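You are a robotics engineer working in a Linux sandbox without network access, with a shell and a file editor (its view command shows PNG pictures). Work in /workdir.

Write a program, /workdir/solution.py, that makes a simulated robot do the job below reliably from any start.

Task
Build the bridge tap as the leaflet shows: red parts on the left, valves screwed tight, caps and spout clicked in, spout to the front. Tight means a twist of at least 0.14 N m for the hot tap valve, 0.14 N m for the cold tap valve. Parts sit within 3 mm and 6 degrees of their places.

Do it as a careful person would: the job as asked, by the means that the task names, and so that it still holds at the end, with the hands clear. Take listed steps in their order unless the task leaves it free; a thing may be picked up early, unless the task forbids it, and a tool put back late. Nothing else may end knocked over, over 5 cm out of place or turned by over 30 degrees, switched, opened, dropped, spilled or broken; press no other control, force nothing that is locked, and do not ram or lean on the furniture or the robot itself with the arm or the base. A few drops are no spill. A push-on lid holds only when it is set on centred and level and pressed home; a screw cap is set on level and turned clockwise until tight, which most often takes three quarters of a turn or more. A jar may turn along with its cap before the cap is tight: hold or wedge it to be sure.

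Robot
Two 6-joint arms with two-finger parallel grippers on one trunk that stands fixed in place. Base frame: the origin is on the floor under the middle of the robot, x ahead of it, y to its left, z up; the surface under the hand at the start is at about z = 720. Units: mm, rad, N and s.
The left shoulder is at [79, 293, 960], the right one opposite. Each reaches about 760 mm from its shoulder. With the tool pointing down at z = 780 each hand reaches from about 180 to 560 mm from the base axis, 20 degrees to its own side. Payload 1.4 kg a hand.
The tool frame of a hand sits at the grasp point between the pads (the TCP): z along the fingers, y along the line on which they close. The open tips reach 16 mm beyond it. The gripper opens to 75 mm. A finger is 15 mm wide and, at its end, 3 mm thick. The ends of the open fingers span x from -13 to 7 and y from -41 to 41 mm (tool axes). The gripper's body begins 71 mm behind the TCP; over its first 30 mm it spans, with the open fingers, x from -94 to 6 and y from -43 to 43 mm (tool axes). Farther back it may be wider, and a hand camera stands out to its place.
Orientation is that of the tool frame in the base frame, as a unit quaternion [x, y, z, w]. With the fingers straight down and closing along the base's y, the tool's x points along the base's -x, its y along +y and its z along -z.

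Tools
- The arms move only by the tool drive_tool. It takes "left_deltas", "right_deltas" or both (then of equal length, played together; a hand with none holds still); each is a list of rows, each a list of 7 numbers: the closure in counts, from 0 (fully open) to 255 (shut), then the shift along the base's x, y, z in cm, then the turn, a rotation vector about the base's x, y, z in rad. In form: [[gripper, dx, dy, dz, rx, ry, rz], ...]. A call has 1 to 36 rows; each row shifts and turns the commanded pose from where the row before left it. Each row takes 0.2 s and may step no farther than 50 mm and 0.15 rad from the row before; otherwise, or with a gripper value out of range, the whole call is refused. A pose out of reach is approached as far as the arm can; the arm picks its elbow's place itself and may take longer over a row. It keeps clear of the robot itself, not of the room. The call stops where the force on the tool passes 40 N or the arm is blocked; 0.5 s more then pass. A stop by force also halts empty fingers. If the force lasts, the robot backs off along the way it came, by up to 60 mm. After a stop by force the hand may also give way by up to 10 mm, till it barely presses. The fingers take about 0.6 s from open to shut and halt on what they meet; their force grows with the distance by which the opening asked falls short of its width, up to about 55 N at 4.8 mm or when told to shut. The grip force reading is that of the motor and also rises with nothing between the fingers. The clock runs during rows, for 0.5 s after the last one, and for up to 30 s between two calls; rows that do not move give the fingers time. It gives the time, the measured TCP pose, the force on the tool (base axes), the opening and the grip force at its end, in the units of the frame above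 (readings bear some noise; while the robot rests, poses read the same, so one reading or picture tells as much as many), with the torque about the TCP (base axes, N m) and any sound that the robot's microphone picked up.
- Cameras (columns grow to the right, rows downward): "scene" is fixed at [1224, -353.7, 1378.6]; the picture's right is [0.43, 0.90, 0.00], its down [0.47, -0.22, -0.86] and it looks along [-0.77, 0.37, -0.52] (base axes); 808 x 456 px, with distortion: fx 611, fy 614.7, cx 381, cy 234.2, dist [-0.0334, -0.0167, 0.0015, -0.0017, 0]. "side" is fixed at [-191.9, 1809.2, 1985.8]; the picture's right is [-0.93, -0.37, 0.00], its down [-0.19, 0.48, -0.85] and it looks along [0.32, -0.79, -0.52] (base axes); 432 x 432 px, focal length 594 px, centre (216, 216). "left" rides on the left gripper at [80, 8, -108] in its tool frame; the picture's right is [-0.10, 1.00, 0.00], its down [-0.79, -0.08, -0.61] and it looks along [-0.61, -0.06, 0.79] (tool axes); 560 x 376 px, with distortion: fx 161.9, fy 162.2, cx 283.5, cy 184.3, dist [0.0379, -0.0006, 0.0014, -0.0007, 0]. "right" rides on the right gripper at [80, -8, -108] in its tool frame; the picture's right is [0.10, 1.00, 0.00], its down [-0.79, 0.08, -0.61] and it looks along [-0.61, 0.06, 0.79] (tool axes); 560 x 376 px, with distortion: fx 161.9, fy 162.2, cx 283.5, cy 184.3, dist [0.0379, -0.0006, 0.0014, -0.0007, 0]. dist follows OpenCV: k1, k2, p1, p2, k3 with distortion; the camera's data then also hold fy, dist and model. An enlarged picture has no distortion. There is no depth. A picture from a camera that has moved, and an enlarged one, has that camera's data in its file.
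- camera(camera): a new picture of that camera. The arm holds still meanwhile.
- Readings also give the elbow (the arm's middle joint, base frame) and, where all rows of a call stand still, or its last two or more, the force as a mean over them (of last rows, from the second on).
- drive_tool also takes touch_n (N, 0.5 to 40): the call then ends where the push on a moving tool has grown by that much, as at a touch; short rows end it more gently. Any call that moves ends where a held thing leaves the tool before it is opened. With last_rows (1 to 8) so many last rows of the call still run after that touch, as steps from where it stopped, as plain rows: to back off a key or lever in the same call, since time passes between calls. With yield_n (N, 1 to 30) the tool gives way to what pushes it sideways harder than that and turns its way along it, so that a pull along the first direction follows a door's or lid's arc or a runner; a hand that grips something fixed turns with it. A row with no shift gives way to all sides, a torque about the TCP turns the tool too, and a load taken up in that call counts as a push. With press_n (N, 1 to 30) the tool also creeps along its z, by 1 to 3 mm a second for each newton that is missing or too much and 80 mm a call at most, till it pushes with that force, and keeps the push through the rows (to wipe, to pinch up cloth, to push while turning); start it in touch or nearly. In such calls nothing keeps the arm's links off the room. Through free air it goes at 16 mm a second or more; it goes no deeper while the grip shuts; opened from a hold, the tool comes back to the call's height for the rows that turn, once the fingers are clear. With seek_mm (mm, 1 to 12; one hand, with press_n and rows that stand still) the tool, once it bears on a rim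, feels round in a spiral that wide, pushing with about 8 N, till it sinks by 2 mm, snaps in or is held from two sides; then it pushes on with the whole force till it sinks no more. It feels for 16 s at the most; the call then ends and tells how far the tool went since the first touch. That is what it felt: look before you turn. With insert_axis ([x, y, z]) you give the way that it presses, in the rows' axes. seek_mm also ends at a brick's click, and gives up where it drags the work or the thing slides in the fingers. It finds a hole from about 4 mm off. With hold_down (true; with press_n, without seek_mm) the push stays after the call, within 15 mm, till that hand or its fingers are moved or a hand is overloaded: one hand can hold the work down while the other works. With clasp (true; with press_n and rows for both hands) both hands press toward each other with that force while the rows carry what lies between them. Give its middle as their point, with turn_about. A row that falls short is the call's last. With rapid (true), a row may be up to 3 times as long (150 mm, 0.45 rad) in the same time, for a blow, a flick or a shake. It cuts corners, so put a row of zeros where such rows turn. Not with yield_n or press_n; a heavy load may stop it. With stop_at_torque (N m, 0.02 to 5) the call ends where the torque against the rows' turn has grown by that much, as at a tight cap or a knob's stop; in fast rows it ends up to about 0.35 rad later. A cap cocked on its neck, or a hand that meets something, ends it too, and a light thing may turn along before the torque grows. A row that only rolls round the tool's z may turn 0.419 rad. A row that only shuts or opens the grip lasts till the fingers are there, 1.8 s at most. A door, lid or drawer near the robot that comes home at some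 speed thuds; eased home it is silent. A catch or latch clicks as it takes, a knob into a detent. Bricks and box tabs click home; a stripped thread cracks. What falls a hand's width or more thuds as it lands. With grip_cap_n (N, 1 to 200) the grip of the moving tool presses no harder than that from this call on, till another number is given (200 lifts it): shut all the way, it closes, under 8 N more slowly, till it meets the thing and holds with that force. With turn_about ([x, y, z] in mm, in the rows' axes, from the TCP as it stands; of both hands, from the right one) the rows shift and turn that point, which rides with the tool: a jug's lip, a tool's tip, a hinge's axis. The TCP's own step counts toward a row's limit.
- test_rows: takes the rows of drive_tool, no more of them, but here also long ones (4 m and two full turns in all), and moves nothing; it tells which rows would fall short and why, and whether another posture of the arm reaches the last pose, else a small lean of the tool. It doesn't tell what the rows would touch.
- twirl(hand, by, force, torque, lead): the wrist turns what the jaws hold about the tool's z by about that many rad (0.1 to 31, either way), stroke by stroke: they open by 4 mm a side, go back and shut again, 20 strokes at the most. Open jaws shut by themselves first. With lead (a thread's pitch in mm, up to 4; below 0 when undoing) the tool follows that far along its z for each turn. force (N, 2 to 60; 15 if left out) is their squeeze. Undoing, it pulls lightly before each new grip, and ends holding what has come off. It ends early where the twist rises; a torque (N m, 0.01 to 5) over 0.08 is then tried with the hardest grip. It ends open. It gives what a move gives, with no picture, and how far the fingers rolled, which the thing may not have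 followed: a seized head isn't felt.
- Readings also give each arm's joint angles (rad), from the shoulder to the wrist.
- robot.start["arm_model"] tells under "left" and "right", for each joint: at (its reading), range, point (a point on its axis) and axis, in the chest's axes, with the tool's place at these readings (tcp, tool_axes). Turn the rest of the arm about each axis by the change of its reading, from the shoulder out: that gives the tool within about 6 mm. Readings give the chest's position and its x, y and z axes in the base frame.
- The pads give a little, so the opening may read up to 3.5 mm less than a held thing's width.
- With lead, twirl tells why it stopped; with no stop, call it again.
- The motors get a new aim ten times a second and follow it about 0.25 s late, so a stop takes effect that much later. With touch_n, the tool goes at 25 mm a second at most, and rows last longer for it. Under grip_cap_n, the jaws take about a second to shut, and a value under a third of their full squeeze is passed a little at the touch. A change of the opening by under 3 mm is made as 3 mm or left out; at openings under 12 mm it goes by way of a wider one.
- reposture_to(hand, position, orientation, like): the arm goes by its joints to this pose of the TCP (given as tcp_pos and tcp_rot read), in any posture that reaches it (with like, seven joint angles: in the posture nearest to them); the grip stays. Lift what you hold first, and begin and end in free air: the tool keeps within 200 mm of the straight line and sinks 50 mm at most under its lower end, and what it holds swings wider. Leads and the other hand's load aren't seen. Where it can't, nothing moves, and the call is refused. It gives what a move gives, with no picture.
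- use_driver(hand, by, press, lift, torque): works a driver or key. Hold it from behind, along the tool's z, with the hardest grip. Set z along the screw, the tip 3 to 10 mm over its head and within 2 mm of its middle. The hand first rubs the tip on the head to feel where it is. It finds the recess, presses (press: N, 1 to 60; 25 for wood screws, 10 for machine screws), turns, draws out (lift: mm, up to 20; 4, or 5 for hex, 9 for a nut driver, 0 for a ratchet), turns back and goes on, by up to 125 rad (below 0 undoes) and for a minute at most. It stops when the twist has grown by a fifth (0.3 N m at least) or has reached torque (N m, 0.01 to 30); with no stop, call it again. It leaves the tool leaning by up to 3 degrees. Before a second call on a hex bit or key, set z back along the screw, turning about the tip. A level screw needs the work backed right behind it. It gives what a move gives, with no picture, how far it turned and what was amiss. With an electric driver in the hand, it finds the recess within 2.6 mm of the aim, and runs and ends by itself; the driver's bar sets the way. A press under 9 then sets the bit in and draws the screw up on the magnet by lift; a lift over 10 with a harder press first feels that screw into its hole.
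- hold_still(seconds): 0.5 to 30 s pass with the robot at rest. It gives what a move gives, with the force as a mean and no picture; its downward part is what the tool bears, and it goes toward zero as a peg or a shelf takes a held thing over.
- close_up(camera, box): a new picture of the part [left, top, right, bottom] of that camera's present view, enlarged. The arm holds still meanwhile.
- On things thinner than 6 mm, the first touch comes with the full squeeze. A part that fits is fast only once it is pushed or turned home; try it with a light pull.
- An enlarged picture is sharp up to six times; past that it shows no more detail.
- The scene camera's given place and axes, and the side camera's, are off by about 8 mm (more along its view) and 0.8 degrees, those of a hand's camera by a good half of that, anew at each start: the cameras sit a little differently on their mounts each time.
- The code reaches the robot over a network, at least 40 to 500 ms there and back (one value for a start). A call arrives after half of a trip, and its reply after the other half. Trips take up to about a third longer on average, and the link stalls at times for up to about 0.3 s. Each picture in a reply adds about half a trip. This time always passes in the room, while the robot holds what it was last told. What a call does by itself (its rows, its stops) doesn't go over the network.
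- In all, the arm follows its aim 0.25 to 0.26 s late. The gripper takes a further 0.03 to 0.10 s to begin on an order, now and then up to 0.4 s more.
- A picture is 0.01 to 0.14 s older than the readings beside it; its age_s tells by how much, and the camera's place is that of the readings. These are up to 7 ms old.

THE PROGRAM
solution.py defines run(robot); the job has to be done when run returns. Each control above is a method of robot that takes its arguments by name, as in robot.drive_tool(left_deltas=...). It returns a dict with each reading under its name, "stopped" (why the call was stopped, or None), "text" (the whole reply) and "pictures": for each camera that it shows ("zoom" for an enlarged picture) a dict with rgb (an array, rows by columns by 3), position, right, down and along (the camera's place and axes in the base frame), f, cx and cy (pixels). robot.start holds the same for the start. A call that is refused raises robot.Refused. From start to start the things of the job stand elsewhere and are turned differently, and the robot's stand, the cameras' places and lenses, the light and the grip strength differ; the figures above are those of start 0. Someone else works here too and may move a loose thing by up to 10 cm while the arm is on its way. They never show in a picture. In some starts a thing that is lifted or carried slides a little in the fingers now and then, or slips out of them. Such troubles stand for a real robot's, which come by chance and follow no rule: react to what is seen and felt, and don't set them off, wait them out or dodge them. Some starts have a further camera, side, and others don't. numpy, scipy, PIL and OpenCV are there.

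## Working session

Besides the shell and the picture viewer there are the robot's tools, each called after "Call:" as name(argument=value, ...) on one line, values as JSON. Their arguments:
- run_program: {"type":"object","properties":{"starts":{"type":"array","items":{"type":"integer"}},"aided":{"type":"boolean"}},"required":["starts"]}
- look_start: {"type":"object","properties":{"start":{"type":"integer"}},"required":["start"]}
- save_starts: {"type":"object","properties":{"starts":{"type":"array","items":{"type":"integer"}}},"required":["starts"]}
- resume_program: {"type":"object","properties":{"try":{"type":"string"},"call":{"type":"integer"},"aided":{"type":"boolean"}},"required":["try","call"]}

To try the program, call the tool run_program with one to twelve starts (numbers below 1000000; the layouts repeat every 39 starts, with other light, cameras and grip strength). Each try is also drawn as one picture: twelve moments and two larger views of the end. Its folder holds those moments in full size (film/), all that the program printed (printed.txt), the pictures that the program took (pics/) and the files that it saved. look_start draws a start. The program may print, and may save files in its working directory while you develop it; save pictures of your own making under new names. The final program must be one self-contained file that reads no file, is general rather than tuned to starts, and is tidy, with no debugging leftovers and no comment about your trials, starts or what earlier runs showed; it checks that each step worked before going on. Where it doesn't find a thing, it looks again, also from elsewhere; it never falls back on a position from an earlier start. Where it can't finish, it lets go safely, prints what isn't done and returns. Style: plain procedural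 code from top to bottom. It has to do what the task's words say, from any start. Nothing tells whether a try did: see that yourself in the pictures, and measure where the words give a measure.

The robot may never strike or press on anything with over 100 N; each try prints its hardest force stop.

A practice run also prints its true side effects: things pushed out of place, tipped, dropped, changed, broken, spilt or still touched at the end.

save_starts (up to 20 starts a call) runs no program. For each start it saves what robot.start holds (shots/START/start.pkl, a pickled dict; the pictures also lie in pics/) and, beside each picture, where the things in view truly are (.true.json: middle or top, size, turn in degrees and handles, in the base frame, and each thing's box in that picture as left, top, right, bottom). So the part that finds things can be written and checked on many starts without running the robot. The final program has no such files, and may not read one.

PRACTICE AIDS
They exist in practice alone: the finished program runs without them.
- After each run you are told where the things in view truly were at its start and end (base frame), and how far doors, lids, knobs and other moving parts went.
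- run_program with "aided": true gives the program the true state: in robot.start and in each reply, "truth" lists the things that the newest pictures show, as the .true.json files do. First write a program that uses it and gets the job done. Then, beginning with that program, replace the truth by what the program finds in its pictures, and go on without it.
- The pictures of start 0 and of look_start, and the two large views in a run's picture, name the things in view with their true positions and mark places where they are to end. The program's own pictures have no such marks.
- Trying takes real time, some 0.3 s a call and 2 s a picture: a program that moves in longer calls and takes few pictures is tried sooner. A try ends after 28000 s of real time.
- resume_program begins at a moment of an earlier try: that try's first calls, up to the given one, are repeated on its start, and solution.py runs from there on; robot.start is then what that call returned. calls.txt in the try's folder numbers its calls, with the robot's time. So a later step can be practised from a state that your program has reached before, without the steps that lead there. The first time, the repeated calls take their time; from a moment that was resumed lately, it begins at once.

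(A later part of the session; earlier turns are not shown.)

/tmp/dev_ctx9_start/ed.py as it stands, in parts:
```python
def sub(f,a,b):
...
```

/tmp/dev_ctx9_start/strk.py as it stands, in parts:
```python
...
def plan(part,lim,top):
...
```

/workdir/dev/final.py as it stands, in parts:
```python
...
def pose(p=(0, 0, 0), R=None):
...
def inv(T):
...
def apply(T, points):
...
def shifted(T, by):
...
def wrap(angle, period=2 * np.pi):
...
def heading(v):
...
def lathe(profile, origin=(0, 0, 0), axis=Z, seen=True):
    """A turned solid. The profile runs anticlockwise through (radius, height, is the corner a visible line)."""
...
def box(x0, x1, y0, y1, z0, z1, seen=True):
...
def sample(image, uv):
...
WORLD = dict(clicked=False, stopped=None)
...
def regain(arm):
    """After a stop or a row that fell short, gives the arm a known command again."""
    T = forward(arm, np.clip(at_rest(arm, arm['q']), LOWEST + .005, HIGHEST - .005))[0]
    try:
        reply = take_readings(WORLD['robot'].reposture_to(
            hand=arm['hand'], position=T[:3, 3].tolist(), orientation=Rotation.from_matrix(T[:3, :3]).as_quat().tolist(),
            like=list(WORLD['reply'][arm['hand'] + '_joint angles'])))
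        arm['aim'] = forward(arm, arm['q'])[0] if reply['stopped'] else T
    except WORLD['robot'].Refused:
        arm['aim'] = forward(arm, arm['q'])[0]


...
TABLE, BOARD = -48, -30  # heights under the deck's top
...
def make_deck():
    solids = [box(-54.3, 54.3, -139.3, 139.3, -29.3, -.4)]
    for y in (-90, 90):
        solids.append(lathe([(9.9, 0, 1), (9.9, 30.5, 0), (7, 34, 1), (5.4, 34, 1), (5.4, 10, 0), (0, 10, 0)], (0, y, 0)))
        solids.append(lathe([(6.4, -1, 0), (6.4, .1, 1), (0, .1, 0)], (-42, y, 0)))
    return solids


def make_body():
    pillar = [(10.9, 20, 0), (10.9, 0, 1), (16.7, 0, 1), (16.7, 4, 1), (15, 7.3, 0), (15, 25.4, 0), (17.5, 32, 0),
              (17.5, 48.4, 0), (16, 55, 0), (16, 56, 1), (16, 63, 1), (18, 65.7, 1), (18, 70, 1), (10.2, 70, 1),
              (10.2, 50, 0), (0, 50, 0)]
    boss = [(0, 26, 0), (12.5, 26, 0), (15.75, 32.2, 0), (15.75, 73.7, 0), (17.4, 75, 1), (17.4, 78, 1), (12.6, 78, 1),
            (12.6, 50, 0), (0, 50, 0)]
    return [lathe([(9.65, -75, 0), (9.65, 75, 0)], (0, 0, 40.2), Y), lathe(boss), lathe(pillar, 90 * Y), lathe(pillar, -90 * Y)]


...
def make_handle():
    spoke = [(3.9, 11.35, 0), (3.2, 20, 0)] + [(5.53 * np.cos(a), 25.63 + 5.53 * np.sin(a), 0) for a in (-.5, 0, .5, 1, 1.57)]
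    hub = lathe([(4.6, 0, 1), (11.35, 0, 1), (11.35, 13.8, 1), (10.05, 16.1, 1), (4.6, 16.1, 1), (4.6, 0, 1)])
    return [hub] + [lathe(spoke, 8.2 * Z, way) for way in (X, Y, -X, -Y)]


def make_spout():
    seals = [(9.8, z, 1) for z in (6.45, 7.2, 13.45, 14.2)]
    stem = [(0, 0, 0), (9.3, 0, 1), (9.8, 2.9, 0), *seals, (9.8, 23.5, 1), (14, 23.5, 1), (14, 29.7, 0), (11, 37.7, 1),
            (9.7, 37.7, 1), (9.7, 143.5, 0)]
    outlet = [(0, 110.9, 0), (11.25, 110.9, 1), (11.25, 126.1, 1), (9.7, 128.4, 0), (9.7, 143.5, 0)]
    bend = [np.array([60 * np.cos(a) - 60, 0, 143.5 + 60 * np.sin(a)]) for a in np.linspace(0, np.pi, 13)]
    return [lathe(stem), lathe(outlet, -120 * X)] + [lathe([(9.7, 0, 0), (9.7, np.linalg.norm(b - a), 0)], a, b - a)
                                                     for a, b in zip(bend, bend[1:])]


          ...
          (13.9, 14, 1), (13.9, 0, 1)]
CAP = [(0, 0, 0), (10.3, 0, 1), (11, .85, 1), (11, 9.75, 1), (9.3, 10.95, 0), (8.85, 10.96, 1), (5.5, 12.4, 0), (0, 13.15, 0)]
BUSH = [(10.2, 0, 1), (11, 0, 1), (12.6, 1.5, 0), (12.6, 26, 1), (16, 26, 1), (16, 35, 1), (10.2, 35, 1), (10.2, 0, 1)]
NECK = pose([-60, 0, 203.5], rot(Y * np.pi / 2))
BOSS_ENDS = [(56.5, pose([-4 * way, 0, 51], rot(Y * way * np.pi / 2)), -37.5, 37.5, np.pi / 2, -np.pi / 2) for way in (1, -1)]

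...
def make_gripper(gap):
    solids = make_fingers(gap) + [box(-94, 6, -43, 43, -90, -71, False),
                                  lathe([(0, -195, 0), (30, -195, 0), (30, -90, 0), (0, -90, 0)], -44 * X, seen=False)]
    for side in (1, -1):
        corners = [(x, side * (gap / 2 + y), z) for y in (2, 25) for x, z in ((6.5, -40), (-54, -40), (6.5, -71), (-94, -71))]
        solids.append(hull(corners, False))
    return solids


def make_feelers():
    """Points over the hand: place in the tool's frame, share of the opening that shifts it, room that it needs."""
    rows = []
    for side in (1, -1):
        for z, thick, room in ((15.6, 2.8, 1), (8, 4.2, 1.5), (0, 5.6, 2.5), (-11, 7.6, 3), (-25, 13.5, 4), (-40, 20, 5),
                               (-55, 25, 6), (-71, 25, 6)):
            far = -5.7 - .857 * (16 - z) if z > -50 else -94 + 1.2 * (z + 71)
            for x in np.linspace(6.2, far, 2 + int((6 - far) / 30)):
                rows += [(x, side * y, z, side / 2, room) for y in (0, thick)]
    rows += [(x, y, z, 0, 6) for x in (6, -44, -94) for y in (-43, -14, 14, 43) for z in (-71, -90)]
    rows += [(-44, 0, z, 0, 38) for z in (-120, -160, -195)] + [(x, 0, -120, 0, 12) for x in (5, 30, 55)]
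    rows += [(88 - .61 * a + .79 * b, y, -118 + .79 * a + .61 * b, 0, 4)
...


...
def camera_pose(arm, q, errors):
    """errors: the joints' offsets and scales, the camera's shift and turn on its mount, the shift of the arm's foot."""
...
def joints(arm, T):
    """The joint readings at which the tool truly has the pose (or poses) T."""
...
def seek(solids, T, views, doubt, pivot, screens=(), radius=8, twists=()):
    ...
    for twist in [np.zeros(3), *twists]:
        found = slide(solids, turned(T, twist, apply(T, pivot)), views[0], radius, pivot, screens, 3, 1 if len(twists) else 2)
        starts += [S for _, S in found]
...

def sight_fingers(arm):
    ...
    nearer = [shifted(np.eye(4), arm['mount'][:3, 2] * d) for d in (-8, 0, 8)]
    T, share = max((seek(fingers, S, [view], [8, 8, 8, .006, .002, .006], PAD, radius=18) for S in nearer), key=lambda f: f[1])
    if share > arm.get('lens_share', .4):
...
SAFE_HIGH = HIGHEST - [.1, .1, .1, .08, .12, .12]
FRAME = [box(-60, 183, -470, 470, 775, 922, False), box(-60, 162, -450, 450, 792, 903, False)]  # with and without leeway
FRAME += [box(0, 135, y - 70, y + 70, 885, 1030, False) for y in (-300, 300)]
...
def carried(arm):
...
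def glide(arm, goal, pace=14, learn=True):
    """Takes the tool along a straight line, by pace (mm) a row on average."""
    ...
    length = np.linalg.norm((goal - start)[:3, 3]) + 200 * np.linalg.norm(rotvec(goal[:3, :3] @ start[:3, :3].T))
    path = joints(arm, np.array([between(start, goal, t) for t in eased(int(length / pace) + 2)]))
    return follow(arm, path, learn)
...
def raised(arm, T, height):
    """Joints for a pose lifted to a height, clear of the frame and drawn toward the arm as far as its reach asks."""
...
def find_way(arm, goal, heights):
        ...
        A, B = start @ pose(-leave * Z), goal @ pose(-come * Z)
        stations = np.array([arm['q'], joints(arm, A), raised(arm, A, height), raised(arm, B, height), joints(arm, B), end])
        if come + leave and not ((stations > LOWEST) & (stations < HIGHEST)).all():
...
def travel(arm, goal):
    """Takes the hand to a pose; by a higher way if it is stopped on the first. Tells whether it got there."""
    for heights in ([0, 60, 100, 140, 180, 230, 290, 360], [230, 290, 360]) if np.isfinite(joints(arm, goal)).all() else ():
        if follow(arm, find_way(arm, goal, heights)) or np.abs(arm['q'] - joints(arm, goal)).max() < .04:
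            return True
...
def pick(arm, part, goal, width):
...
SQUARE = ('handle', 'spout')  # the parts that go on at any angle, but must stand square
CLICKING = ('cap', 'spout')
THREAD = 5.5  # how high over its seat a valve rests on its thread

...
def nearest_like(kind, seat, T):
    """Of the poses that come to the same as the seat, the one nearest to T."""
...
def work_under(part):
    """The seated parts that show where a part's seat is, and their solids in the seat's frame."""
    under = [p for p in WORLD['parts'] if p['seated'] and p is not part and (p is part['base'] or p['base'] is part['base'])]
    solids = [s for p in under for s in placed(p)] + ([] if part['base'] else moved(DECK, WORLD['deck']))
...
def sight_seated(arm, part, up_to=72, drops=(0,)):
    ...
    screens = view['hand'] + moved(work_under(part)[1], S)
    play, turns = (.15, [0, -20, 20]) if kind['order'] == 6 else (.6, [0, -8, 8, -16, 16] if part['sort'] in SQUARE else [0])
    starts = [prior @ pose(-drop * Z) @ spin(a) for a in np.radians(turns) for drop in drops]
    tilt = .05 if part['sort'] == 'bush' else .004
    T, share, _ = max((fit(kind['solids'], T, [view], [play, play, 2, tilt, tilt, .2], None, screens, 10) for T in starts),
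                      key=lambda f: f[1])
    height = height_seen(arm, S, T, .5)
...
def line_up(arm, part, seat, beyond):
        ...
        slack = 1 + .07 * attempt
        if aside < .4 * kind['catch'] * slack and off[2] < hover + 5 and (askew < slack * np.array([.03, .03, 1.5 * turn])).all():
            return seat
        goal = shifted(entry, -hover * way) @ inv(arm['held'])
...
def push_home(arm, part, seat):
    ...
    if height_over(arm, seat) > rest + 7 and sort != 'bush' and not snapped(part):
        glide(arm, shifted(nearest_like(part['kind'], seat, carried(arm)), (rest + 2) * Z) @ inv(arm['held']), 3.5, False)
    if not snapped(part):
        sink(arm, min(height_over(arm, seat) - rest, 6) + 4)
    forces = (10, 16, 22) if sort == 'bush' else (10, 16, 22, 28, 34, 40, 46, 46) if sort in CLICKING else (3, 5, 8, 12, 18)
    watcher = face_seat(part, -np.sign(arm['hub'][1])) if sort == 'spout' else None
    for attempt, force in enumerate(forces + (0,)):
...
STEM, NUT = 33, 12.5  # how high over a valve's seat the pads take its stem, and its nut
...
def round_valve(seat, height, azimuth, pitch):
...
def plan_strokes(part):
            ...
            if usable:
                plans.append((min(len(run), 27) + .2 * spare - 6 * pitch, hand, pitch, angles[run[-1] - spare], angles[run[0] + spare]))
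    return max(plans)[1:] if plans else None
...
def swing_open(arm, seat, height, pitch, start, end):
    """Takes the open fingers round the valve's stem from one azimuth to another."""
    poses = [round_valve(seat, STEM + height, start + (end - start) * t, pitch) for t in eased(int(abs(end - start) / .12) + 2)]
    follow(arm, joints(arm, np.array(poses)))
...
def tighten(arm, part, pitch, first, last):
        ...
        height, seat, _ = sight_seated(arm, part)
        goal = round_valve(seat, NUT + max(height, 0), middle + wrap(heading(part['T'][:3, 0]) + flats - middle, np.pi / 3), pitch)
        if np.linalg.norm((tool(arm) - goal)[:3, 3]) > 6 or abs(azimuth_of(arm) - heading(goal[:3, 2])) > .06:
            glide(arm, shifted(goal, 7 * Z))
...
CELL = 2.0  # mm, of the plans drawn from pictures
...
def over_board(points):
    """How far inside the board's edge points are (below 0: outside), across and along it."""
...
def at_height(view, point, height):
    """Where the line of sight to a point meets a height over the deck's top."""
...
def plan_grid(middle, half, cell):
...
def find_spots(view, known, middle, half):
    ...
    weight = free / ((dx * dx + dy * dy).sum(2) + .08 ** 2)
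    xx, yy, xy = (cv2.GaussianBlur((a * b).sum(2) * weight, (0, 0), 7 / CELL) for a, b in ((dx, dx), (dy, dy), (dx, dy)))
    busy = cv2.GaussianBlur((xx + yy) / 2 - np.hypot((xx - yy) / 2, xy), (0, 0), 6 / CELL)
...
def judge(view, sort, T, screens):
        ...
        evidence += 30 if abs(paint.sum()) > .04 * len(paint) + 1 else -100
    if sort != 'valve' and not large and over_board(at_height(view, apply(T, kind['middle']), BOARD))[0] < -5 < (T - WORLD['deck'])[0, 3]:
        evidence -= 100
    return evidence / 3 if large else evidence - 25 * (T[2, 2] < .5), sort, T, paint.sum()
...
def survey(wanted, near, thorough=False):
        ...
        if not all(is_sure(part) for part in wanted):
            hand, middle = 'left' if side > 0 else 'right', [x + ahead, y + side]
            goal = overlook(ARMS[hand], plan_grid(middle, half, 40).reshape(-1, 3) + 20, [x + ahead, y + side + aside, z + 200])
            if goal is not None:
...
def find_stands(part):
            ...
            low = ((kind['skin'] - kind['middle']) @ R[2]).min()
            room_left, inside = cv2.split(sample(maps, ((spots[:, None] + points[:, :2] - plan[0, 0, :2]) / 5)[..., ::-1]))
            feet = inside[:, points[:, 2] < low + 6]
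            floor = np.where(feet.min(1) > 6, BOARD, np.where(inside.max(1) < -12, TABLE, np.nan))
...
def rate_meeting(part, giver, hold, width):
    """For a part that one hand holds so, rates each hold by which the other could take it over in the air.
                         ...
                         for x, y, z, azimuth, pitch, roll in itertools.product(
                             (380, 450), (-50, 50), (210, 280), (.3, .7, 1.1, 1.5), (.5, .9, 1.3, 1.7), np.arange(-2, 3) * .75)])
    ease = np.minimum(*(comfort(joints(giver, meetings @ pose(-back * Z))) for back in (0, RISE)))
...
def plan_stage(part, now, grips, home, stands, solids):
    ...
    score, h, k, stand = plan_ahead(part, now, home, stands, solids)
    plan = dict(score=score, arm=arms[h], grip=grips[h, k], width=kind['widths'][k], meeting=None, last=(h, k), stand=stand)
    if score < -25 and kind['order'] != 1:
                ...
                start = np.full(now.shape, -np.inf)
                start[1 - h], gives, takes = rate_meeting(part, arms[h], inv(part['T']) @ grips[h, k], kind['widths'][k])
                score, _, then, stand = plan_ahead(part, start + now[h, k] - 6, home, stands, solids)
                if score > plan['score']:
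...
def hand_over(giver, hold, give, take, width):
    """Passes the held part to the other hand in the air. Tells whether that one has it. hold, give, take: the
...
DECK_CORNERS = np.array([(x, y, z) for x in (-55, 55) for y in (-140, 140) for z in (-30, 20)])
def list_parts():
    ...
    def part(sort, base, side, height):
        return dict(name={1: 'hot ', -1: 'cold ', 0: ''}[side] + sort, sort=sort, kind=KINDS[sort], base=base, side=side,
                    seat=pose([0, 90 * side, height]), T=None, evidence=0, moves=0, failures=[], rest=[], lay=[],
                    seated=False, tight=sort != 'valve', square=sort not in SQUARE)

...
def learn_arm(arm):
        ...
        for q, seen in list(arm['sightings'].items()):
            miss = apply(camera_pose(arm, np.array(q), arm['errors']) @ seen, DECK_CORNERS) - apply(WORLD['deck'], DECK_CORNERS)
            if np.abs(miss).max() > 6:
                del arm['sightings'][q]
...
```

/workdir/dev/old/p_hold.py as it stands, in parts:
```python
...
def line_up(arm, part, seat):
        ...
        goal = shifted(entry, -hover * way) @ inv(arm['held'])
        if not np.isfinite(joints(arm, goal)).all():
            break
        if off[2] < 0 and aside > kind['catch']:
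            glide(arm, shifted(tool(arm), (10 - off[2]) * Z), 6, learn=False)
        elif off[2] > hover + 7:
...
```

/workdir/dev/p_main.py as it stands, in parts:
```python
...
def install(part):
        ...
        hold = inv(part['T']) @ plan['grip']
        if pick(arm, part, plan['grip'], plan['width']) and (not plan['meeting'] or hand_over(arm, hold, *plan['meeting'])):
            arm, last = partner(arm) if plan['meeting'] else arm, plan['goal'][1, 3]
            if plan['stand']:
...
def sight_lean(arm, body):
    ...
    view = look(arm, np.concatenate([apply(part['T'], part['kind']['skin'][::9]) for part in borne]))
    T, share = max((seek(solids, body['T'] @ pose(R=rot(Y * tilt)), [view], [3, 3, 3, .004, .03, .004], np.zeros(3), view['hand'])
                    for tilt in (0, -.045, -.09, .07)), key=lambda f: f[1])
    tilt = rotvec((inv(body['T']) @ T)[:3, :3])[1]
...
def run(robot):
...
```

```bash
cd /workdir/dev; cp final.py /tmp/final_before.py; cat > e_wrap.py <<'E'
from ed import sub
def brk(f,a,b,n):
    sub(f, a+' '+b, a+'\n'+' '*n+b)
brk('p_arm.py', "position=T[:3, 3].tolist(),", "orientation=Rotation.from_matrix(T[:3, :3]).as_quat().tolist(),", 12)
brk('p_parts.py', "(5.4, 10, 0), (0, 10, 0)],", "(0, y, 0)))", 28)
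brk('p_parts.py', "(0, 0, 40.2), Y), lathe(boss),", "lathe(pillar, 90 * Y)", 12)
brk('p_parts.py', "(5.53 * np.cos(a), 25.63 + 5.53 * np.sin(a), 0)", "for a in (-.5", 47)
brk('p_parts.py', "(8.85, 10.96, 1),", "(5.5, 12.4, 0)", 7)
brk('p_parts.py', "np.pi / 2, -np.pi / 2)", "for way in", 13)
brk('p_parts.py', "for y in (2, 25)", "for x, z in", 19)
sub('p_parts.py', "(-25, 13.5, 4), (-40, 20, 5),\n                               (-55, 25, 6)", "(-25, 13.5, 4),\n                               (-40, 20, 5), (-55, 25, 6)")
brk('p_see.py', "views[0], radius, pivot, screens, 3,", "1 if len(twists)", 22)
brk('p_see.py', "for S in nearer),", "key=lambda", 19)
sub('p_plan.py', "FRAME = [box(-60, 183, -470, 470, 775, 922, False), box(-60, 162, -450, 450, 792, 903, False)]  # with and without leeway", "FRAME = [box(-60, 183, -470, 470, 775, 922, False),  # with leeway\n         box(-60, 162, -450, 450, 792, 903, False)]  # and without")
brk('p_plan.py', "raised(arm, B, height),", "joints(arm, B), end])", 29)
sub('p_plan.py', """    for heights in ([0, 60, 100, 140, 180, 230, 290, 360], [230, 290, 360]) if np.isfinite(joints(arm, goal)).all() else ():
""", """    if not np.isfinite(joints(arm, goal)).all():
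        return False
    for heights in ([0, 60, 100, 140, 180, 230, 290, 360], [230, 290, 360]):
""")
brk('p_hold.py', "under = [p for p in WORLD['parts']", "if p['seated'] and p is not part", 13)
sub('p_hold.py', """    play, turns = (.15, [0, -20, 20]) if kind['order'] == 6 else (.6, [0, -8, 8, -16, 16] if part['sort'] in SQUARE else [0])
""", """    play = .15 if kind['order'] == 6 else .6
    turns = [0, -20, 20] if kind['order'] == 6 else [0, -8, 8, -16, 16] if part['sort'] in SQUARE else [0]
""")
sub('p_hold.py', """None, screens, 10) for T in starts),
                      key=lambda f: f[1])""", """None, screens, 10)
                       for T in starts), key=lambda f: f[1])""")
sub('p_hold.py', """        if aside < .4 * kind['catch'] * slack and off[2] < hover + 5 and (askew < slack * np.array([.03, .03, 1.5 * turn])).all():
""", """        square = (askew < slack * np.array([.03, .03, 1.5 * turn])).all()
        if square and aside < .4 * kind['catch'] * slack and off[2] < hover + 5:
""")
sub('p_hold.py', """        glide(arm, shifted(nearest_like(part['kind'], seat, carried(arm)), (rest + 2) * Z) @ inv(arm['held']), 3.5, False)
""", """        nearly = shifted(nearest_like(part['kind'], seat, carried(arm)), (rest + 2) * Z)
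        glide(arm, nearly @ inv(arm['held']), 3.5, False)
""")
sub('p_hold.py', """    forces = (10, 16, 22) if sort == 'bush' else (10, 16, 22, 28, 34, 40, 46, 46) if sort in CLICKING else (3, 5, 8, 12, 18)
""", """    forces = FORCES.get(sort, (3, 5, 8, 12, 18))
""")
sub('p_hold.py', """THREAD = 5.5""", """FORCES = dict(dict.fromkeys(CLICKING, (10, 16, 22, 28, 34, 40, 46, 46)), bush=(10, 16, 22))  # N, to push a part home
THREAD = 5.5""")
brk('p_work.py', "- 6 * pitch, hand, pitch,", "angles[run[-1] - spare]", 30)
brk('p_work.py', "start + (end - start) * t, pitch)", "for t in eased", 13)
sub('p_work.py', """        goal = round_valve(seat, NUT + max(height, 0), middle + wrap(heading(part['T'][:3, 0]) + flats - middle, np.pi / 3), pitch)
""", """        azimuth = middle + wrap(heading(part['T'][:3, 0]) + flats - middle, np.pi / 3)
        goal = round_valve(seat, NUT + max(height, 0), azimuth, pitch)
""")
brk('p_find.py', "(0, 0), 7 / CELL)", "for a, b in", 18)
sub('p_find.py', """    if sort != 'valve' and not large and over_board(at_height(view, apply(T, kind['middle']), BOARD))[0] < -5 < (T - WORLD['deck'])[0, 3]:
""", """    off_board = over_board(at_height(view, apply(T, kind['middle']), BOARD))[0] < -5
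    if sort != 'valve' and not large and off_board and (T - WORLD['deck'])[0, 3] > -5:
""")
brk('p_find.py', "plan_grid(middle, half, 40).reshape(-1, 3) + 20,", "[x + ahead", 28)
sub('p_stage.py', """            room_left, inside = cv2.split(sample(maps, ((spots[:, None] + points[:, :2] - plan[0, 0, :2]) / 5)[..., ::-1]))
""", """            cells = (spots[:, None] + points[:, :2] - plan[0, 0, :2]) / 5
            room_left, inside = cv2.split(sample(maps, cells[..., ::-1]))
""")
brk('p_stage.py', "(.5, .9, 1.3, 1.7),", "np.arange(-2, 3)", 29)
brk('p_stage.py', "meeting=None, last=(h, k),", "stand=stand)", 16)
sub('p_stage.py', """                start[1 - h], gives, takes = rate_meeting(part, arms[h], inv(part['T']) @ grips[h, k], kind['widths'][k])
""", """                hold = inv(part['T']) @ grips[h, k]
                start[1 - h], gives, takes = rate_meeting(part, arms[h], hold, kind['widths'][k])
""")
sub('p_start.py', """base=base, side=side,
                    seat=pose([0, 90 * side, height]), T=None, evidence=0, moves=0, failures=[], rest=[], lay=[],
                    seated=False,""", """base=base,
                    side=side, seat=pose([0, 90 * side, height]), T=None, evidence=0, moves=0, failures=[], rest=[],
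                    lay=[], seated=False,""")
sub('p_start.py', """            miss = apply(camera_pose(arm, np.array(q), arm['errors']) @ seen, DECK_CORNERS) - apply(WORLD['deck'], DECK_CORNERS)
""", """            D = camera_pose(arm, np.array(q), arm['errors']) @ seen
            miss = apply(D, DECK_CORNERS) - apply(WORLD['deck'], DECK_CORNERS)
""")
sub('p_main.py', """        if pick(arm, part, plan['grip'], plan['width']) and (not plan['meeting'] or hand_over(arm, hold, *plan['meeting'])):
""", """        picked = pick(arm, part, plan['grip'], plan['width'])
        if picked and (not plan['meeting'] or hand_over(arm, hold, *plan['meeting'])):
""")
sub('p_main.py', """[3, 3, 3, .004, .03, .004], np.zeros(3), view['hand'])
                    for tilt in""", """[3, 3, 3, .004, .03, .004], np.zeros(3),
                         view['hand']) for tilt in""")
E
python3 e_wrap.py; rm e_wrap.py; python3 build.py; awk 'length>120 {print FILENAME": "FNR": "length": "$0}' final.py
python3 - <<'E'
import ast,difflib
a=ast.unparse(ast.parse(open('/tmp/final_before.py').read())).split('\n');b=ast.unparse(ast.parse(open('/workdir/dev/final.py').read())).split('\n')
for l in difflib.unified_diff(a,b,n=0,lineterm=''):
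    if not l.startswith('@@'): print(l[:190])
E
cd /workdir; ./py /tmp/chk.py | tail -1; cp dev/final.py solution.py; cp dev/final.py final_043.py
```

```text
2321 lines; longest 120 ['log(']
--- 
+++ 
-    for heights in ([0, 60, 100, 140, 180, 230, 290, 360], [230, 290, 360]) if np.isfinite(joints(arm, goal)).all() else ():
+    if not np.isfinite(joints(arm, goal)).all():
+        return False
+    for heights in ([0, 60, 100, 140, 180, 230, 290, 360], [230, 290, 360]):
+FORCES = dict(dict.fromkeys(CLICKING, (10, 16, 22, 28, 34, 40, 46, 46)), bush=(10, 16, 22))
-    play, turns = (0.15, [0, -20, 20]) if kind['order'] == 6 else (0.6, [0, -8, 8, -16, 16] if part['sort'] in SQUARE else [0])
+    play = 0.15 if kind['order'] == 6 else 0.6
+    turns = [0, -20, 20] if kind['order'] == 6 else [0, -8, 8, -16, 16] if part['sort'] in SQUARE else [0]
-        if aside < 0.4 * kind['catch'] * slack and off[2] < hover + 5 and (askew < slack * np.array([0.03, 0.03, 1.5 * turn])).all():
+        square = (askew < slack * np.array([0.03, 0.03, 1.5 * turn])).all()
+        if square and aside < 0.4 * kind['catch'] * slack and (off[2] < hover + 5):
-        glide(arm, shifted(nearest_like(part['kind'], seat, carried(arm)), (rest + 2) * Z) @ inv(arm['held']), 3.5, False)
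+        nearly = shifted(nearest_like(part['kind'], seat, carried(arm)), (rest + 2) * Z)
+        glide(arm, nearly @ inv(arm['held']), 3.5, False)
-    forces = (10, 16, 22) if sort == 'bush' else (10, 16, 22, 28, 34, 40, 46, 46) if sort in CLICKING else (3, 5, 8, 12, 18)
+    forces = FORCES.get(sort, (3, 5, 8, 12, 18))
-        goal = round_valve(seat, NUT + max(height, 0), middle + wrap(heading(part['T'][:3, 0]) + flats - middle, np.pi / 3), pitch)
+        azimuth = middle + wrap(heading(part['T'][:3, 0]) + flats - middle, np.pi / 3)
+        goal = round_valve(seat, NUT + max(height, 0), azimuth, pitch)
-    if sort != 'valve' and (not large) and (over_board(at_height(view, apply(T, kind['middle']), BOARD))[0] < -5 < (T - WORLD['deck'])[0, 3]):
+    off_board = over_board(at_height(view, apply(T, kind['middle']), BOARD))[0] < -5
+    if sort != 'valve' and (not large) and off_board and ((T - WORLD['deck'])[0, 3] > -5):
-            room_left, inside = cv2.split(sample(maps, ((spots[:, None] + points[:, :2] - plan[0, 0, :2]) / 5)[..., ::-1]))
+            cells = (spots[:, None] + points[:, :2] - plan[0, 0, :2]) / 5
+            room_left, inside = cv2.split(sample(maps, cells[..., ::-1]))
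-                start[1 - h], gives, takes = rate_meeting(part, arms[h], inv(part['T']) @ grips[h, k], kind['widths'][k])
+                hold = inv(part['T']) @ grips[h, k]
+                start[1 - h], gives, takes = rate_meeting(part, arms[h], hold, kind['widths'][k])
-            miss = apply(camera_pose(arm, np.array(q), arm['errors']) @ seen, DECK_CORNERS) - apply(WORLD['deck'], DECK_CORNERS)
+            D = camera_pose(arm, np.array(q), arm['errors']) @ seen
+            miss = apply(D, DECK_CORNERS) - apply(WORLD['deck'], DECK_CORNERS)
-        if pick(arm, part, plan['grip'], plan['width']) and (not plan['meeting'] or hand_over(arm, hold, *plan['meeting'])):
+        picked = pick(arm, part, plan['grip'], plan['width'])
+        if picked and (not plan['meeting'] or hand_over(arm, hold, *plan['meeting'])):
True
```

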